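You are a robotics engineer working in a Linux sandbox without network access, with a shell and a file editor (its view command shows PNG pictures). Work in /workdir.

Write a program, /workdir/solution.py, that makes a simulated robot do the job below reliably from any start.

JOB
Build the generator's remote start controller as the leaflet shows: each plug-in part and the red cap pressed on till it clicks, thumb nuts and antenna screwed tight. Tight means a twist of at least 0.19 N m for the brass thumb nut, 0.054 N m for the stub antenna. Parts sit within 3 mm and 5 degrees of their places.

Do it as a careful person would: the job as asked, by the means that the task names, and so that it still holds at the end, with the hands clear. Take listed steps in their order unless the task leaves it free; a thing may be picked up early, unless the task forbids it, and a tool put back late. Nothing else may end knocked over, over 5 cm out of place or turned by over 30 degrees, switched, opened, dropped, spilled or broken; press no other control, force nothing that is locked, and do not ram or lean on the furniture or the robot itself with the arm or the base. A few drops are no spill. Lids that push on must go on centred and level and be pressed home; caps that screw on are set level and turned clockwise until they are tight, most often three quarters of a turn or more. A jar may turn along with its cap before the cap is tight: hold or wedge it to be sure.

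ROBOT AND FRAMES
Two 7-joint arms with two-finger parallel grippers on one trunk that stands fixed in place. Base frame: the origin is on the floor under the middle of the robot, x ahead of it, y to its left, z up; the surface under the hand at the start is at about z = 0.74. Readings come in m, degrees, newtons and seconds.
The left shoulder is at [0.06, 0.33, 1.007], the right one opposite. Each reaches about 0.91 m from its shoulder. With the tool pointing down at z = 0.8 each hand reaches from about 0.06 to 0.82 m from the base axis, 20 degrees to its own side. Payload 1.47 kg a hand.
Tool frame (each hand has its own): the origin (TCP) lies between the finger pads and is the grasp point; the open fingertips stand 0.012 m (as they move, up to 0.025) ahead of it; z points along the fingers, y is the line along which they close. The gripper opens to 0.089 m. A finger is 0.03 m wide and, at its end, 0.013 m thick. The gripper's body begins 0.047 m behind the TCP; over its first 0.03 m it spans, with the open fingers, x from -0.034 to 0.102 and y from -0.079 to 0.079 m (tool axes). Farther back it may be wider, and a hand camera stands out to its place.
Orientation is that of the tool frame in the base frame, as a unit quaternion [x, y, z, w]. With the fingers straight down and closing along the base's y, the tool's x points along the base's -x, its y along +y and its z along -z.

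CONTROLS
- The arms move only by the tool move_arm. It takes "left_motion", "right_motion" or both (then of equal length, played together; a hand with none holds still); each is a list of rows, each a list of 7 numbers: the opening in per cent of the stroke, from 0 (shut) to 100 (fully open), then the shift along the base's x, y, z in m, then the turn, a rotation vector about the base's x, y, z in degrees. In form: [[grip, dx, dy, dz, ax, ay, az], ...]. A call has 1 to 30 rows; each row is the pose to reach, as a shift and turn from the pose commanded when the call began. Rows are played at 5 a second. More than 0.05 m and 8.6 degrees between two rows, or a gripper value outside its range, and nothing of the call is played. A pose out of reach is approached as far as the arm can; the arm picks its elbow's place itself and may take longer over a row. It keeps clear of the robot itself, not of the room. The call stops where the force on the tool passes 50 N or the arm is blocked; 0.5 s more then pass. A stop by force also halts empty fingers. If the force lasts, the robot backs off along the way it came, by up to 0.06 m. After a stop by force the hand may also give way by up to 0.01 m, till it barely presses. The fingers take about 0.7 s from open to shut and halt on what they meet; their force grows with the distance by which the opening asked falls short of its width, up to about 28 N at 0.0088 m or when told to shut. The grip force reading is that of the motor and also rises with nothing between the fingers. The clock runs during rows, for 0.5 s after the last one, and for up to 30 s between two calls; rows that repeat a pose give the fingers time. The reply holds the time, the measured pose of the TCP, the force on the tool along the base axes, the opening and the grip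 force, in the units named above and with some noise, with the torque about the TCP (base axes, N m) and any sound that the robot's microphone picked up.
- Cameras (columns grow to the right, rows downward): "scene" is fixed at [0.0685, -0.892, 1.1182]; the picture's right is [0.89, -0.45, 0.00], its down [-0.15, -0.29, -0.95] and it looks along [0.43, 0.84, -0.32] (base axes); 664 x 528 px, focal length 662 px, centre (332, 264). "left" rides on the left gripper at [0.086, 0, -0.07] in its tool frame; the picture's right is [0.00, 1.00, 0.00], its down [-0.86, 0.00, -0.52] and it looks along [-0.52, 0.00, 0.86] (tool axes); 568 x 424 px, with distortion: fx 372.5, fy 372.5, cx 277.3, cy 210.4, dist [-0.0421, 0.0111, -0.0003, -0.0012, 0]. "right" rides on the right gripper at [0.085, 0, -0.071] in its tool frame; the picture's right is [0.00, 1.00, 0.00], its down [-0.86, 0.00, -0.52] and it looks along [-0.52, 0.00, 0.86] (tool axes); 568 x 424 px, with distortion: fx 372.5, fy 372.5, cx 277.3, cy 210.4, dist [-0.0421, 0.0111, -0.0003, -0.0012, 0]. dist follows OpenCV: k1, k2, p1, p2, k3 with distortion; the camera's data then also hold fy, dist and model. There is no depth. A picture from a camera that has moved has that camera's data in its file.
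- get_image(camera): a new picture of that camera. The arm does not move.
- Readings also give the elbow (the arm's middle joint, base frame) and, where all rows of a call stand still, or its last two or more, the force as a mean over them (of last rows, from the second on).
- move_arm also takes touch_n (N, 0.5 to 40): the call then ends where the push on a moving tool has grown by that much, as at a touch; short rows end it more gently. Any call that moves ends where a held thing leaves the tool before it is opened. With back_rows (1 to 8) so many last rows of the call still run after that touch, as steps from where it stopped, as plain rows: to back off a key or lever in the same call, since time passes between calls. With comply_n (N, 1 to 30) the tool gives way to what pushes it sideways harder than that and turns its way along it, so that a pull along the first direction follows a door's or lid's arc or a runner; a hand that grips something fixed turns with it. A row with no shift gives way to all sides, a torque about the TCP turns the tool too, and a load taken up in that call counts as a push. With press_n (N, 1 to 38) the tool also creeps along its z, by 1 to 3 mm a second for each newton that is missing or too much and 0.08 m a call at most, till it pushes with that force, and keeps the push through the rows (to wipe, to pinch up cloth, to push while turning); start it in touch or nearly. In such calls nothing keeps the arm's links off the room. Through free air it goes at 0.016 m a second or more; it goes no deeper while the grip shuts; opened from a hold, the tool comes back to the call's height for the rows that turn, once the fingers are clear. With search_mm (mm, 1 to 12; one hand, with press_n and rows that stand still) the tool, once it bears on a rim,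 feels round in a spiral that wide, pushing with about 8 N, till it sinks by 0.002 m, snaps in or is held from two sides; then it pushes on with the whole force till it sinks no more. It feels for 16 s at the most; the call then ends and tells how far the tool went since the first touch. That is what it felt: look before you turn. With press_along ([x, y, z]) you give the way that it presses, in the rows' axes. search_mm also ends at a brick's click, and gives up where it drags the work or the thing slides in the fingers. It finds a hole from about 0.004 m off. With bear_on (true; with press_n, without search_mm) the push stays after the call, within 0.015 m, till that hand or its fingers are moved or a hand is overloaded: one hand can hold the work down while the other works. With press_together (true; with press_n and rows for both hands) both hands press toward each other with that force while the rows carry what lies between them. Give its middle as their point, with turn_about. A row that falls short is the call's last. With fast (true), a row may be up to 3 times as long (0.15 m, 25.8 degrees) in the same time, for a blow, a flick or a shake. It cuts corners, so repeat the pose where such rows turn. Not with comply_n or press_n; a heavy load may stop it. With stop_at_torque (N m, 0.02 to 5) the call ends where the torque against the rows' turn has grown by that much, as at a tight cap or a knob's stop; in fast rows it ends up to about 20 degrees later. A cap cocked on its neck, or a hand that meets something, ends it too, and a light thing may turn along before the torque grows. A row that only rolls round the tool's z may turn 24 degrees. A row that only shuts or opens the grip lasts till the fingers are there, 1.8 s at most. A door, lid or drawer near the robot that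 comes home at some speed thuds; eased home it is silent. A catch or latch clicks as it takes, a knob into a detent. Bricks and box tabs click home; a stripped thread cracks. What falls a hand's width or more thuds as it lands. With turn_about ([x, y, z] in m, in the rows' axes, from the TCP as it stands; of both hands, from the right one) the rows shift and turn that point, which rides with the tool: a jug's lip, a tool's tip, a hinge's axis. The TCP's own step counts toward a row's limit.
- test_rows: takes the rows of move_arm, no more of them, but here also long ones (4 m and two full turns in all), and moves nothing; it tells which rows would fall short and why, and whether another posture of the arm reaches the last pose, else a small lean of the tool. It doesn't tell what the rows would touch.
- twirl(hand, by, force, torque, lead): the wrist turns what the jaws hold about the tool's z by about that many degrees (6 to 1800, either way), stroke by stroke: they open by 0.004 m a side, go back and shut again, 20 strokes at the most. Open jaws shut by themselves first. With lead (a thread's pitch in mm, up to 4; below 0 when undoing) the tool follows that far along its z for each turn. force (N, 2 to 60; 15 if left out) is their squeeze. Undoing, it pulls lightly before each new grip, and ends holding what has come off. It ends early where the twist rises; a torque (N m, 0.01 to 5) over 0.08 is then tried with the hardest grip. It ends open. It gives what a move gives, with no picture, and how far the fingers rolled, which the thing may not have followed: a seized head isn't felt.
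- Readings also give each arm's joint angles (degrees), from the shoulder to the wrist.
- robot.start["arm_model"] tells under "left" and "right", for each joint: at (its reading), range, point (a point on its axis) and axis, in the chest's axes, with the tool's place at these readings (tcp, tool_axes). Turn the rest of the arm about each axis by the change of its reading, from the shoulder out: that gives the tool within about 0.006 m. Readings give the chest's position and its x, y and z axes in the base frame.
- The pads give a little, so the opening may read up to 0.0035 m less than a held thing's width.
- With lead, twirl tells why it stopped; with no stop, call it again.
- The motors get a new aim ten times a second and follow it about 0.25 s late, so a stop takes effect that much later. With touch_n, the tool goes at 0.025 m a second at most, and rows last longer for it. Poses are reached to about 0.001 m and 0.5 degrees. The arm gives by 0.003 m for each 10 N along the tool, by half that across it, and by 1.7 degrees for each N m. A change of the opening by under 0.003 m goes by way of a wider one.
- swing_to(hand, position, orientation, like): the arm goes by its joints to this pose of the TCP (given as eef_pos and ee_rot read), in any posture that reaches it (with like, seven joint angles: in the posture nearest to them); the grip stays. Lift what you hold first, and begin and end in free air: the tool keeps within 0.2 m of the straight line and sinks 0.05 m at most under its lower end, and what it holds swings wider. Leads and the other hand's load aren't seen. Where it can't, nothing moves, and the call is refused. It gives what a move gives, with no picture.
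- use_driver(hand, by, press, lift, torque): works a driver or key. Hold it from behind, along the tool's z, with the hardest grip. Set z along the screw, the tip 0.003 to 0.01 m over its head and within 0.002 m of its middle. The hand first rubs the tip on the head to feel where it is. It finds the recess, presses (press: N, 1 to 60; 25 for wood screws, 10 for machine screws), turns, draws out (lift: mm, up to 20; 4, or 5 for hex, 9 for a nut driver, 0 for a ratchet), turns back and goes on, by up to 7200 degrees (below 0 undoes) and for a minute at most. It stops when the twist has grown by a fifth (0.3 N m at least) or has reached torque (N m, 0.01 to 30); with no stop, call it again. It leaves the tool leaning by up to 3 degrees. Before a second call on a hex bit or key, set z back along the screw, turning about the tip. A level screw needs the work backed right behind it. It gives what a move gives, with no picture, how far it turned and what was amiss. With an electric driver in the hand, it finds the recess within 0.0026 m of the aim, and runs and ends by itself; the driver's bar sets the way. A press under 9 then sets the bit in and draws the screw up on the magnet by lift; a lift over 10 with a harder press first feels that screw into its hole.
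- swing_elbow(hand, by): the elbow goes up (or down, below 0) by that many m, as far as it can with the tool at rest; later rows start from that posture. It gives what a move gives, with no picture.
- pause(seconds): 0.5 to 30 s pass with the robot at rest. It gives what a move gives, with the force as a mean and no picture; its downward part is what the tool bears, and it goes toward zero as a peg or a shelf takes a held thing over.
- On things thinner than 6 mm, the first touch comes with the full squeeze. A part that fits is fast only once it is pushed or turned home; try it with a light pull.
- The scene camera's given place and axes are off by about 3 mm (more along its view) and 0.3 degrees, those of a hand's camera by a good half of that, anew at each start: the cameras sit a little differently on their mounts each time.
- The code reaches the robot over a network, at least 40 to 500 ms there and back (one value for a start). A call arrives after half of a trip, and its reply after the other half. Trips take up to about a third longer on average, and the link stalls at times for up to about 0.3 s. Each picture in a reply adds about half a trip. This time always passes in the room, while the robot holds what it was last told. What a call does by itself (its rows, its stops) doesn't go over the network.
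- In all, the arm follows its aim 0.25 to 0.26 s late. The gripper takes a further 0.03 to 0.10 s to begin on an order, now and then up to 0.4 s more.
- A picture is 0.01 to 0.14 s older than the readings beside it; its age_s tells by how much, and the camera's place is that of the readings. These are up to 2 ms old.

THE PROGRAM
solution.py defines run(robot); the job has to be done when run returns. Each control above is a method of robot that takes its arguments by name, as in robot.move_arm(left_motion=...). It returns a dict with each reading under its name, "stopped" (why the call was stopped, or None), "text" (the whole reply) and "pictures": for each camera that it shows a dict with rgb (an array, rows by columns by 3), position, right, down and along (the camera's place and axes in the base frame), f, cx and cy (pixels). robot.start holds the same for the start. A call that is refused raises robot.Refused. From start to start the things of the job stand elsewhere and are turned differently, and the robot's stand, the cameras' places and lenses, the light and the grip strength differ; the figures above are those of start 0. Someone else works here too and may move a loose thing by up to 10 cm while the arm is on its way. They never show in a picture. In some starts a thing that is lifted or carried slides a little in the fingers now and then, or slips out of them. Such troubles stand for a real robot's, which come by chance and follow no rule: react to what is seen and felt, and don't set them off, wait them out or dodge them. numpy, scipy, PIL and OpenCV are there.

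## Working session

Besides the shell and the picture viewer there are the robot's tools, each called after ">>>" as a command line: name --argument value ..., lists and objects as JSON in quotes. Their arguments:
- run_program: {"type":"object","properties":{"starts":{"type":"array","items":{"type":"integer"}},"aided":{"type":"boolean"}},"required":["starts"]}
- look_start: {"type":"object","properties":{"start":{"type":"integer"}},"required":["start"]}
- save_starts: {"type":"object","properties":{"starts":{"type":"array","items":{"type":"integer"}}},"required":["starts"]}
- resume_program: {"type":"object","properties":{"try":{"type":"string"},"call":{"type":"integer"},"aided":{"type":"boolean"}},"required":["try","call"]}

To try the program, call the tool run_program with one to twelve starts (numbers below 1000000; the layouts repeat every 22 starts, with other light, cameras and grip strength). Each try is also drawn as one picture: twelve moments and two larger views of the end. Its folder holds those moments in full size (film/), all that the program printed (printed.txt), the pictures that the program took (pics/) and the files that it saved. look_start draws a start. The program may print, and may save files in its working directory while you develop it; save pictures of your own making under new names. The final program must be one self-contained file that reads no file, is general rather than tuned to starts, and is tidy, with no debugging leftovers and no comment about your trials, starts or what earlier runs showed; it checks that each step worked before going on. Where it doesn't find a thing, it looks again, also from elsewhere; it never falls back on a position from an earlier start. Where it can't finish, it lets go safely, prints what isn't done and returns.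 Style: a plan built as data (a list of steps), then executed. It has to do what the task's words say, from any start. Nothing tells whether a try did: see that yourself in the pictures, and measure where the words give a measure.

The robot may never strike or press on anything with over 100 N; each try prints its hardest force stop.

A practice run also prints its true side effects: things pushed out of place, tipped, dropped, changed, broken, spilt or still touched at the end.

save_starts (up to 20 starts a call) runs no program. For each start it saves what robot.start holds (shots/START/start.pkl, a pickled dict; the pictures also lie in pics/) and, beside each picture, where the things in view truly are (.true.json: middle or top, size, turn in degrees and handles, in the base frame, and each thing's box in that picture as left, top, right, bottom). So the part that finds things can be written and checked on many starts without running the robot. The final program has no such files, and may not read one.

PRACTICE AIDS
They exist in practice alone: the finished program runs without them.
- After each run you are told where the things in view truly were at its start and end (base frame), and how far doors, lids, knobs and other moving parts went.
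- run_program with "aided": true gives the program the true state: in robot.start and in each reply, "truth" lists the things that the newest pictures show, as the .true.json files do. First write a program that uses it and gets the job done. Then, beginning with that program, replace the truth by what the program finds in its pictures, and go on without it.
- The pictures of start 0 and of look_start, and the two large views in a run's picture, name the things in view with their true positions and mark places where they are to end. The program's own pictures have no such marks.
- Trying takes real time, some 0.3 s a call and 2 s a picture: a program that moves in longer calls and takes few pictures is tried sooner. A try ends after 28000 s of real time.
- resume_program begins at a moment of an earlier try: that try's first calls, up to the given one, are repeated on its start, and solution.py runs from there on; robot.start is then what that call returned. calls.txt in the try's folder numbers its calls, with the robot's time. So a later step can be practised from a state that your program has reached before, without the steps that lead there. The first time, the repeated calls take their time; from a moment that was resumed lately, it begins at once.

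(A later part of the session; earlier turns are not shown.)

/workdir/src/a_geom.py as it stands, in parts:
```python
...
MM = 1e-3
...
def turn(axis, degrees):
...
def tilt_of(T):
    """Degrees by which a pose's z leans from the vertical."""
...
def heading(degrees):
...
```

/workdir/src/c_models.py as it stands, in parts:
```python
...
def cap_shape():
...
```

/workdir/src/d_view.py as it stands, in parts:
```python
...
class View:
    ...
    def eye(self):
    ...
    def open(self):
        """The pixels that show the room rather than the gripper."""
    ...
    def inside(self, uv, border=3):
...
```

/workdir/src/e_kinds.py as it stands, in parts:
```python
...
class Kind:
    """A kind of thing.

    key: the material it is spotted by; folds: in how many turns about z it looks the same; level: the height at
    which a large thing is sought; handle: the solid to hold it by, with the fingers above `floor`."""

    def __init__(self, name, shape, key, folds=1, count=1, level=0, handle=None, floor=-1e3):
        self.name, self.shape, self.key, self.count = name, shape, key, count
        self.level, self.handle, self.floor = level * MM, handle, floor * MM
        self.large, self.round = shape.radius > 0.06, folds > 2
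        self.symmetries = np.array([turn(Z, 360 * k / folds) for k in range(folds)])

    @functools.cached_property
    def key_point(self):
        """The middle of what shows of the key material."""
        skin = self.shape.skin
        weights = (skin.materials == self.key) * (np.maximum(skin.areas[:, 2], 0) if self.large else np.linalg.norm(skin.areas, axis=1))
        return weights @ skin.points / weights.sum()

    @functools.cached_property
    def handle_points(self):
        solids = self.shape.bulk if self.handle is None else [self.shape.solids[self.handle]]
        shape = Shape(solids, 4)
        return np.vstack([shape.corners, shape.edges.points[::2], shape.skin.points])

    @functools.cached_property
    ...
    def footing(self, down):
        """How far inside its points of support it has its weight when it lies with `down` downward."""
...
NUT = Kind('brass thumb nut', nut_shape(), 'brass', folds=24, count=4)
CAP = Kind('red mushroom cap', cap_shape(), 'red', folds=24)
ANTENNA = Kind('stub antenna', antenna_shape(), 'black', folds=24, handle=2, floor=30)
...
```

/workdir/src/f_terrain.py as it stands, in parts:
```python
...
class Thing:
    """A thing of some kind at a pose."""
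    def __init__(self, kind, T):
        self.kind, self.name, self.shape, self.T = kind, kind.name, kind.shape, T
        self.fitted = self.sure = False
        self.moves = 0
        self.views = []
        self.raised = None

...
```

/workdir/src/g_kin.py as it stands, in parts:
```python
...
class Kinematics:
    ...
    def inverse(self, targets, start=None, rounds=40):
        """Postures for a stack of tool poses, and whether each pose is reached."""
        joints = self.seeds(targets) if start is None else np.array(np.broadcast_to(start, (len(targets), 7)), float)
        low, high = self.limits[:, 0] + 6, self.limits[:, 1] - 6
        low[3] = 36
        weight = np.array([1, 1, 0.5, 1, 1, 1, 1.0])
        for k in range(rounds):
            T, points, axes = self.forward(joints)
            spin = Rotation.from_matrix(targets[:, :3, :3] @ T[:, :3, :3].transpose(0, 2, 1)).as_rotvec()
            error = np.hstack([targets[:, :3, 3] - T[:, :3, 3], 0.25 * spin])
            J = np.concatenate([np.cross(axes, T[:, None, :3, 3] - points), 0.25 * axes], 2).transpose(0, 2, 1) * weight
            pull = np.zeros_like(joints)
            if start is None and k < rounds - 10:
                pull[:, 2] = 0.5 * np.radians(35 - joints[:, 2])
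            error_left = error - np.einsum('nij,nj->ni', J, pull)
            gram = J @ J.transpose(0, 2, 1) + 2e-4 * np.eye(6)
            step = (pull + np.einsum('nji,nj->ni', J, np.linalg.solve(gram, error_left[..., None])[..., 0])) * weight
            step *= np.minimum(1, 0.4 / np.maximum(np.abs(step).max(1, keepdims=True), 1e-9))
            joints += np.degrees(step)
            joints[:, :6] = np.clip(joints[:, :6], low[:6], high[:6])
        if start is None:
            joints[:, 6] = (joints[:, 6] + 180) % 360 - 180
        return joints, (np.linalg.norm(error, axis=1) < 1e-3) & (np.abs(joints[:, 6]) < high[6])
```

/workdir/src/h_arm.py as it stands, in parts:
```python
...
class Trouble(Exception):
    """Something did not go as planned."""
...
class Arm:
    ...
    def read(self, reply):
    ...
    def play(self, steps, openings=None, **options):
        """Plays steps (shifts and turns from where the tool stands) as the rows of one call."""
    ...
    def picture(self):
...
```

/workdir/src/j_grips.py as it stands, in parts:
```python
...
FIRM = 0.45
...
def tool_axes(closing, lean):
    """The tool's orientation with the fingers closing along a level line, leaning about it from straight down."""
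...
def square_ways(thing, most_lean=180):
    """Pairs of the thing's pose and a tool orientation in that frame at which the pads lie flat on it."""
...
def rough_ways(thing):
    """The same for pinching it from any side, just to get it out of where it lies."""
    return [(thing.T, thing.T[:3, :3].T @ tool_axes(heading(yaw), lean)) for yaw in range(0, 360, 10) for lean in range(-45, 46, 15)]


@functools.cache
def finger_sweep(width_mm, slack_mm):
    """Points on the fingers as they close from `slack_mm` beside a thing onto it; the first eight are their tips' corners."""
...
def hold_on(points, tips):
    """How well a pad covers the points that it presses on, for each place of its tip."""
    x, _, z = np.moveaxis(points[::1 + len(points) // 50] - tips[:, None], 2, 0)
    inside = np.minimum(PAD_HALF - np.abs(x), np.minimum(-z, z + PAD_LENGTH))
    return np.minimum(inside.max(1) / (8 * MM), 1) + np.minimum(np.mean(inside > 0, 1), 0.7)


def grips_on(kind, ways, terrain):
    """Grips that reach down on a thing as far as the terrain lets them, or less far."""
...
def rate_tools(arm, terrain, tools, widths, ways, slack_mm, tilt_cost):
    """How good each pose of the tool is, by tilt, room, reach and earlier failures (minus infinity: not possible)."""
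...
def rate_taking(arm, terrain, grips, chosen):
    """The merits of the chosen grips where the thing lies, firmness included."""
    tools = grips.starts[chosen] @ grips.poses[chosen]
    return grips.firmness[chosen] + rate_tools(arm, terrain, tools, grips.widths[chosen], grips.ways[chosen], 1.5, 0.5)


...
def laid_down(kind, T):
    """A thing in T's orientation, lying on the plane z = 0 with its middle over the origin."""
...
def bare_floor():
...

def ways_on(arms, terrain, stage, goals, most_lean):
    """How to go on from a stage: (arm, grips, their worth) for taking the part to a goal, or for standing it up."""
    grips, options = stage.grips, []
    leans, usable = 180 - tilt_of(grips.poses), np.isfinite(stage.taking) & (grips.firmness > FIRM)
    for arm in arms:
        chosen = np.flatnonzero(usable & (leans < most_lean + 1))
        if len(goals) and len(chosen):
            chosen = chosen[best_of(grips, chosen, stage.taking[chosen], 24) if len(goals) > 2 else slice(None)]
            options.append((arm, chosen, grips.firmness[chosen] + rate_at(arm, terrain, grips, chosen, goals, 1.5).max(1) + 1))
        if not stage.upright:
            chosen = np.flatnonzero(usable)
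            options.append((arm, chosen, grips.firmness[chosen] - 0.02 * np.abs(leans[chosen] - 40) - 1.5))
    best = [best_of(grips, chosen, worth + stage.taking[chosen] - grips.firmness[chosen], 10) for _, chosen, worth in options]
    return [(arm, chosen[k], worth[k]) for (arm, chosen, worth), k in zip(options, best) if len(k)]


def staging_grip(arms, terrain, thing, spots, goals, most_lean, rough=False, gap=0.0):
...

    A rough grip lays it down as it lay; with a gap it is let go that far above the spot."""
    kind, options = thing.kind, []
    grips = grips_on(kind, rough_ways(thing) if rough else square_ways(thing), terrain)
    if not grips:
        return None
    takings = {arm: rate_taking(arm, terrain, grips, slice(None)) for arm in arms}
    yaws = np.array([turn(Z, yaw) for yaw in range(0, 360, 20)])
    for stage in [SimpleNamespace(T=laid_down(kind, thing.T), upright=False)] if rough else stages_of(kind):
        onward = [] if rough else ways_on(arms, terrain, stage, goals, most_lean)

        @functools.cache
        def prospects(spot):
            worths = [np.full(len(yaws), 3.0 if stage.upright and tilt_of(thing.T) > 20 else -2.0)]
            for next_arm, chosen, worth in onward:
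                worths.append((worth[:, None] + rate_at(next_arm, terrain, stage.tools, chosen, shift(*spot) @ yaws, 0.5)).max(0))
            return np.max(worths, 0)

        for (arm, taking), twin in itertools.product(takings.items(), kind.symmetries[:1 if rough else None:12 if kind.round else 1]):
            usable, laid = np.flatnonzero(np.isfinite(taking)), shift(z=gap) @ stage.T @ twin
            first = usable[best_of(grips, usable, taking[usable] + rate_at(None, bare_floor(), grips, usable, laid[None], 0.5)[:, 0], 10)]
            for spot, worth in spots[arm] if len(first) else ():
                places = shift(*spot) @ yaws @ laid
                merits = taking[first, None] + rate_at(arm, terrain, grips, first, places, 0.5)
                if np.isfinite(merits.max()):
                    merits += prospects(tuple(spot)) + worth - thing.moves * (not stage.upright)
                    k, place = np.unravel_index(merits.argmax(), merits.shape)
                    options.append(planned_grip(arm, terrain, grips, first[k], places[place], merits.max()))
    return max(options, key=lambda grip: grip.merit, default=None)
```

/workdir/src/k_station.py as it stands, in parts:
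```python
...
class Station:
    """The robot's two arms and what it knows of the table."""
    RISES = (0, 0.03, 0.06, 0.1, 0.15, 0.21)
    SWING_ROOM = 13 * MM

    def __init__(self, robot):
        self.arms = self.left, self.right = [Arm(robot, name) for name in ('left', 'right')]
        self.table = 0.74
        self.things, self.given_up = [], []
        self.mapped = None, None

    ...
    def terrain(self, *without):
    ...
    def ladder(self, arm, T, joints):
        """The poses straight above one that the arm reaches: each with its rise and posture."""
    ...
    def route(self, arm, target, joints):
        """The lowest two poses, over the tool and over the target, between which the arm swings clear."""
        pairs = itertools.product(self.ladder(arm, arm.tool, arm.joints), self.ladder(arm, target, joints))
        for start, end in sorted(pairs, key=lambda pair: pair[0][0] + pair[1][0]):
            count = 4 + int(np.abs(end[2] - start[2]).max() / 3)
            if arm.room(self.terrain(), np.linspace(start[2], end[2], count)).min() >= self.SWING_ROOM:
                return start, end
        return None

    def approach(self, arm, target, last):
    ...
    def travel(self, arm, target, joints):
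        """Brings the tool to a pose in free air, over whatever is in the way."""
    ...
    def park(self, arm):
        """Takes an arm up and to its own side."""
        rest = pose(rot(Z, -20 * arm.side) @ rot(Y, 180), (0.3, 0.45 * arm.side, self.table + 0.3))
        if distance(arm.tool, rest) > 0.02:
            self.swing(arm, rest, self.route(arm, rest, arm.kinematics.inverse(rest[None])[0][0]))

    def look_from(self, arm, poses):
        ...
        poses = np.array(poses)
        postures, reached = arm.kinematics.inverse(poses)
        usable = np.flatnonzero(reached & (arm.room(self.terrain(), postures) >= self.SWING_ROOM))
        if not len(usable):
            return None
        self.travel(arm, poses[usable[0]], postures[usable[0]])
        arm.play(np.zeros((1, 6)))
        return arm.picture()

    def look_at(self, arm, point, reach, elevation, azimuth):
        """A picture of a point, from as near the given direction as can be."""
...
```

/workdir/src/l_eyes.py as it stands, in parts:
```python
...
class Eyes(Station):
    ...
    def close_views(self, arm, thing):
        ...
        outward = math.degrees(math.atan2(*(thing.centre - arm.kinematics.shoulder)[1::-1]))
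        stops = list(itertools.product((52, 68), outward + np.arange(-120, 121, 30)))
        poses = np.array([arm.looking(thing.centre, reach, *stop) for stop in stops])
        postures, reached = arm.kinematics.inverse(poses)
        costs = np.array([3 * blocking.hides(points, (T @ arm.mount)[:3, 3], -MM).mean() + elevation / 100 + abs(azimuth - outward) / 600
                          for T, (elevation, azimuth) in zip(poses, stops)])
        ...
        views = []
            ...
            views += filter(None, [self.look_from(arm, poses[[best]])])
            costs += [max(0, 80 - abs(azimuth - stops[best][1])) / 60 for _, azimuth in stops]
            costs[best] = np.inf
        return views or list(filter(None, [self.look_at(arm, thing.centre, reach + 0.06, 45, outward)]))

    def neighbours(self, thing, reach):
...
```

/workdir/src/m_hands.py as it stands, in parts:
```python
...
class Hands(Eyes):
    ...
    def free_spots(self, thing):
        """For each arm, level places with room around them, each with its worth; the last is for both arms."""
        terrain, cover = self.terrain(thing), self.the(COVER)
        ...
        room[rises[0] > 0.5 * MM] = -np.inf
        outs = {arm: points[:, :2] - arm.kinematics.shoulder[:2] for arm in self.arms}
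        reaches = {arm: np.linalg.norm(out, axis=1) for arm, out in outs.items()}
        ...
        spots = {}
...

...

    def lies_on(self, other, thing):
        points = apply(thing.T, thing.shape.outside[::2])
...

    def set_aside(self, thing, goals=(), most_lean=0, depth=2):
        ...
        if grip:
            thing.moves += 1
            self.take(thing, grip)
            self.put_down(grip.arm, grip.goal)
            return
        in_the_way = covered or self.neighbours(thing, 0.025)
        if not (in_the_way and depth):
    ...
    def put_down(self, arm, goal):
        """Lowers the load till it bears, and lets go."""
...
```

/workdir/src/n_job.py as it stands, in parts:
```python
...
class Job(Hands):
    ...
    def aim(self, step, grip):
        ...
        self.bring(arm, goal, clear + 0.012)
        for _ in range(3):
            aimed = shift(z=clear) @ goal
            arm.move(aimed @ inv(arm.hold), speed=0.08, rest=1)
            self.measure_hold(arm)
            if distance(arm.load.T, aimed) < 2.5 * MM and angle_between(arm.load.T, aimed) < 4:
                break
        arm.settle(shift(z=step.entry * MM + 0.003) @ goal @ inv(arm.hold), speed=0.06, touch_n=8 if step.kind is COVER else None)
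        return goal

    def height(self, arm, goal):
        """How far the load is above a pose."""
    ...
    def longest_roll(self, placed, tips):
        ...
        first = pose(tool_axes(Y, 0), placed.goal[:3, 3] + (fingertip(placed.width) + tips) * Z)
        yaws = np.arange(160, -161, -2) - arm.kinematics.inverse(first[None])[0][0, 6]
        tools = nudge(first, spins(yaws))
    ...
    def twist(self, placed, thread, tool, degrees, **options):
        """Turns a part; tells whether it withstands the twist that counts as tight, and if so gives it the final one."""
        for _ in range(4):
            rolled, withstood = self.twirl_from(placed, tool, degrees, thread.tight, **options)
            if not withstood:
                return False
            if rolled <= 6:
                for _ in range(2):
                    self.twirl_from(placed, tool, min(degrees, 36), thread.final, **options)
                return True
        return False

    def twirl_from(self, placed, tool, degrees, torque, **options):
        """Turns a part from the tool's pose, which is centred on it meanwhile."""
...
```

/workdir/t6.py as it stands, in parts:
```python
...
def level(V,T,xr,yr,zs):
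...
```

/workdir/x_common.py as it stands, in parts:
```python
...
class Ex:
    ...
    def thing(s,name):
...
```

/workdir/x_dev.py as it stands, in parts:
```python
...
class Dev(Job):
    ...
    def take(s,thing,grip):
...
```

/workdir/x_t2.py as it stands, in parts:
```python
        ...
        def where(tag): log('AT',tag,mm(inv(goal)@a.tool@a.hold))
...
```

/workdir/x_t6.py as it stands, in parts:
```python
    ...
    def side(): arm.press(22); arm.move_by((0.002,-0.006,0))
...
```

```bash
cd /workdir; python3 - <<'E'
import re
def sub(f,a,b):
    s=open(f).read(); assert s.count(a)==1,(f,a,s.count(a)); open(f,'w').write(s.replace(a,b))
J='src/j_grips.py'
sub(J,"np.minimum(np.mean(inside > 0, 1), 0.7)","np.minimum(np.mean(inside > 0, 1), 0.7) * np.clip(inside.max(1) / (2 * MM) - 1, 0, 1)")
sub(J,'''    return [(thing.T, thing.T[:3, :3].T @ tool_axes(heading(yaw), lean)) for yaw in range(0, 360, 10) for lean in range(-45, 46, 15)]''',
'''    level = thing.T[:2, np.argmin(np.abs(thing.T[2, :3]))]
    yaws = math.degrees(math.atan2(level[1], level[0])) + np.arange(0, 360, 10)
    return [(thing.T, thing.T[:3, :3].T @ tool_axes(heading(yaw), lean)) for yaw in yaws for lean in range(-45, 46, 15)]''')
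sub(J,'''    return grips.firmness[chosen] + rate_tools(arm, terrain, tools, grips.widths[chosen], grips.ways[chosen], 1.5, 0.5)''',
'''    firmness = grips.firmness[chosen] - np.maximum(0.7 - grips.firmness[chosen], 0)
    return firmness + rate_tools(arm, terrain, tools, grips.widths[chosen], grips.ways[chosen], 1.5, 0.5)''')
s=open(J).read()
i=s.index('@functools.cache\ndef stages_of'); j=s.index('def ways_on')
s=s[:i]+'''def stage_at(kind, rest):
    """A way to leave a part lying, with the grips that take it from there."""
    T, upright = laid_down(kind, rest), tilt_of(rest) < 1
    grips = grips_on(kind, square_ways(Thing(kind, T), 0 if upright else 60), bare_floor())
    if not grips:
        return SimpleNamespace(T=T, upright=upright, grips=None)
    tools = SimpleNamespace(poses=grips.starts @ grips.poses, widths=grips.widths, ways=grips.ways)
    return SimpleNamespace(T=T, upright=upright, grips=grips, tools=tools, taking=rate_taking(None, bare_floor(), grips, slice(None)))


@functools.cache
def stages_of(kind):
    """The ways to leave a kind of part: upright if it stands so, and on its sides."""
    sides = [turn(Y, kind.side_tilt)] if kind.side_tilt else [rest for rest in kind.rests if 70 < tilt_of(rest) < 110]
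    return [stage_at(kind, rest) for rest in [np.eye(4)] * kind.stands + sides]


'''+s[j:]
open(J,'w').write(s)
sub(J,"def ways_on(arms, terrain, stage, goals, most_lean):","def ways_on(arms, terrain, kind, stage, goals, most_lean):")
sub(J,"        if not stage.upright:\n            chosen = np.flatnonzero(usable)","        if kind.stands and not stage.upright:\n            chosen = np.flatnonzero(usable)")
sub(J,'''    for stage in [SimpleNamespace(T=laid_down(kind, thing.T), upright=False)] if rough else stages_of(kind):
        onward = [] if rough else ways_on(arms, terrain, stage, goals, most_lean)
''','''    standing = kind.stands and tilt_of(thing.T) < 20
    for stage in [stage_at(kind, thing.T)] if rough else stages_of(kind)[:1 if standing else None]:
        onward = ways_on(arms, terrain, kind, stage, goals, most_lean) if stage.grips else []
''')
sub(J,"3.0 if stage.upright and tilt_of(thing.T) > 20 else -2.0","3.0 if stage.upright and not standing else -2.0")
sub(J,"thing.moves * (not stage.upright)","len(thing.stays) * (not stage.upright)")
K='src/e_kinds.py'
sub(K,'''which a large thing is sought; handle: the solid to hold it by, with the fingers above `floor`."""''','''which a large thing is sought; handle: the solid to hold it by, with the fingers above `floor`; side_tilt: the tilt
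    at which a top-heavy part is let go, so as to stay on its side."""''')
sub(K,"level=0, handle=None, floor=-1e3):","level=0, handle=None, floor=-1e3, side_tilt=None):")
sub(K,"self.level, self.handle, self.floor = level * MM, handle, floor * MM","self.level, self.handle, self.floor, self.side_tilt = level * MM, handle, floor * MM, side_tilt")
sub(K,'''    @functools.cached_property
    def rests(self):''','''    @functools.cached_property
    def stands(self):
        return bool(self.footing(-Z) > 3 * MM)

    @functools.cached_property
    def rests(self):''')
sub(K,"cap_shape(), 'red', folds=24)","cap_shape(), 'red', folds=24, side_tilt=68)")
sub('src/f_terrain.py',"        self.moves = 0\n        self.views = []","        self.stays, self.views = [], []")
H='src/m_hands.py'
s=open(H).read()
i=s.index('        outs = {arm'); j=s.index('    def lies_on')
s=s[:i]+'''        room -= sum(np.linalg.norm(points - stay, axis=1) < 0.05 for stay in thing.stays[:-1])

        def best(merits, worths, count):
            found = []
            while len(found) < count and np.isfinite(merits.max()):
                found.append((points[merits.argmax()], worths[merits.argmax()]))
                merits = np.where(np.linalg.norm(points - found[-1][0], axis=1) < 0.07, -np.inf, merits)
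            return found

        outs = {arm: points[:, :2] - arm.kinematics.shoulder[:2] for arm in self.arms}
        reaches = {arm: np.linalg.norm(out, axis=1) for arm, out in outs.items()}
        shared, spots = best(0.04 * room - np.maximum(*reaches.values()), room - 0.3, 2), {}
        for arm, out in outs.items():
            worths = room - 5 * np.maximum(np.abs(reaches[arm] - 0.45) - 0.05, 0) - 0.5 * np.abs(np.arctan2(out[:, 1], out[:, 0]))
            spots[arm] = best(worths, worths, 3) + shared
        return spots

    def plan_staging(self, thing, goals, most_lean):
        def safety(grip):
            return min(grip.firmness, 1) + min(grip.slack / (3 * MM), 1) if grip else 0

        plan = functools.partial(staging_grip, self.arms, self.terrain(thing), thing, self.free_spots(thing), goals, most_lean)
        grip = plan()
        for gap in (4, 9) if tilt_of(thing.T) > 135 else ():
            if safety(grip) < 1.75:
                grip = max(grip, plan(gap=gap * MM), key=safety)
        in_the_open = thing.stays and np.linalg.norm(thing.centre - thing.stays[-1]) < 0.03
        if not grip or not in_the_open and (grip.firmness < FIRM or grip.slack < 2 * MM):
            grip = max(grip, plan(rough=True), key=safety)
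        return grip

'''+s[j:]
open(H,'w').write(s)
sub(H,'''each with its worth; the last is for both arms."""''','''each with its worth; the last ones are for both arms."""''')
sub(H,'''            thing.moves += 1
            self.take(thing, grip)
            self.put_down(grip.arm, grip.goal)
''','''            self.take(thing, grip)
            self.put_down(grip.arm, grip.goal)
            thing.stays.append(thing.centre)
''')
N='src/n_job.py'
sub(N,"yaws = np.arange(160, -161, -2) - arm.kinematics.inverse(first[None])[0][0, 6]","yaws = arm.kinematics.inverse(first[None])[0][0, 6] - np.arange(-150, 151, 2)")
sub(N,'''        for _ in range(4):
            rolled, withstood = self.twirl_from(placed, tool, degrees, thread.tight, **options)
            if not withstood:
                return False
            if rolled <= 6:
                for _ in range(2):
                    self.twirl_from(placed, tool, min(degrees, 36), thread.final, **options)
                return True
        return False
''','''        for _ in range(3):
            rolled, withstood = self.twirl_from(placed, tool, degrees, thread.tight, **options)
            if not withstood:
                return False
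            if rolled <= 6:
                break
        for _ in range(2):
            self.twirl_from(placed, tool, min(degrees, 36), thread.final, **options)
        return True
''')
sub('src/g_kin.py',"        low[3] = 36\n","        low[[1, 3]] = -45, 36\n")
S='src/k_station.py'
sub(S,"RISES = (0, 0.03, 0.06, 0.1, 0.15, 0.21)","RISES = (0, 0.012, 0.03, 0.06, 0.1, 0.15, 0.21)")
sub(S,'''        pairs = itertools.product(self.ladder(arm, arm.tool, arm.joints), self.ladder(arm, target, joints))
        for start, end in sorted(pairs, key=lambda pair: pair[0][0] + pair[1][0]):
            count = 4 + int(np.abs(end[2] - start[2]).max() / 3)
            if arm.room(self.terrain(), np.linspace(start[2], end[2], count)).min() >= self.SWING_ROOM:
                return start, end
        return None
''','''        pairs, narrow = itertools.product(self.ladder(arm, arm.tool, arm.joints), self.ladder(arm, target, joints)), None
        for start, end in sorted(pairs, key=lambda pair: pair[0][0] + pair[1][0]):
            count = 4 + int(np.abs(end[2] - start[2]).max() / 3)
            room = arm.room(self.terrain(), np.linspace(start[2], end[2], count)).min()
            if room >= self.SWING_ROOM:
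                return start, end
            if room >= self.SWING_ROOM / 2:
                narrow = start, end
        return narrow
''')
sub(S,"(0.3, 0.45 * arm.side, self.table + 0.3)","(0.27, 0.54 * arm.side, self.table + 0.3)")
sub(S,'''        usable = np.flatnonzero(reached & (arm.room(self.terrain(), postures) >= self.SWING_ROOM))
        if not len(usable):
            return None
        self.travel(arm, poses[usable[0]], postures[usable[0]])
        arm.play(np.zeros((1, 6)))
        return arm.picture()
''','''        for k in np.flatnonzero(reached & (arm.room(self.terrain(), postures) >= self.SWING_ROOM))[:3]:
            with contextlib.suppress(Trouble):
                self.travel(arm, poses[k], postures[k])
                arm.play(np.zeros((1, 6)))
                return arm.picture()
        return None
''')
L='src/l_eyes.py'
sub(L,"outward + np.arange(-120, 121, 30)","outward + np.arange(-150, 181, 30)")
sub(L,"elevation / 100 + abs(azimuth - outward) / 600","elevation / 100 + (abs(azimuth - outward) / 230) ** 3")
sub(L,"max(0, 80 - abs(azimuth - stops[best][1])) / 60","max(0, 80 - abs((azimuth - stops[best][1] + 180) % 360 - 180)) / 60")
sub(L,"        return views or list(filter(None, [self.look_at(arm, thing.centre, reach + 0.06, 45, outward)]))\n",
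'''        views = views or list(filter(None, [self.look_at(arm, thing.centre, reach + 0.06, 45, outward)]))
        if not views:
            raise Trouble(f'the {thing.name} cannot be looked at')
        return views
''')
E
grep -n "moves" src/*.py x_dev.py | grep -v '"""'; cat src/a_geom.py | sed -n 1,111p | grep -nE "^def |^[A-Z]" | cut -c1-120
```

```text
15:MM = 1e-3
16:X, Y, Z = np.eye(3)
21:def unit(v):
26:def rot(axis, degrees):
30:def pose(R=None, p=(0, 0, 0)):
38:def shift(x=0.0, y=0.0, z=0.0):
42:def turn(axis, degrees):
46:def inv(T):
50:def apply(T, points):
58:def rotvec(R):
62:def angle_between(A, B):
68:def distance(A, B):
72:def tilt_of(T):
77:def yaw_of(T):
81:def nudge(T, step):
91:def spins(degrees):
96:def step_between(A, B):
100:def align(a, b):
109:def heading(degrees):
```

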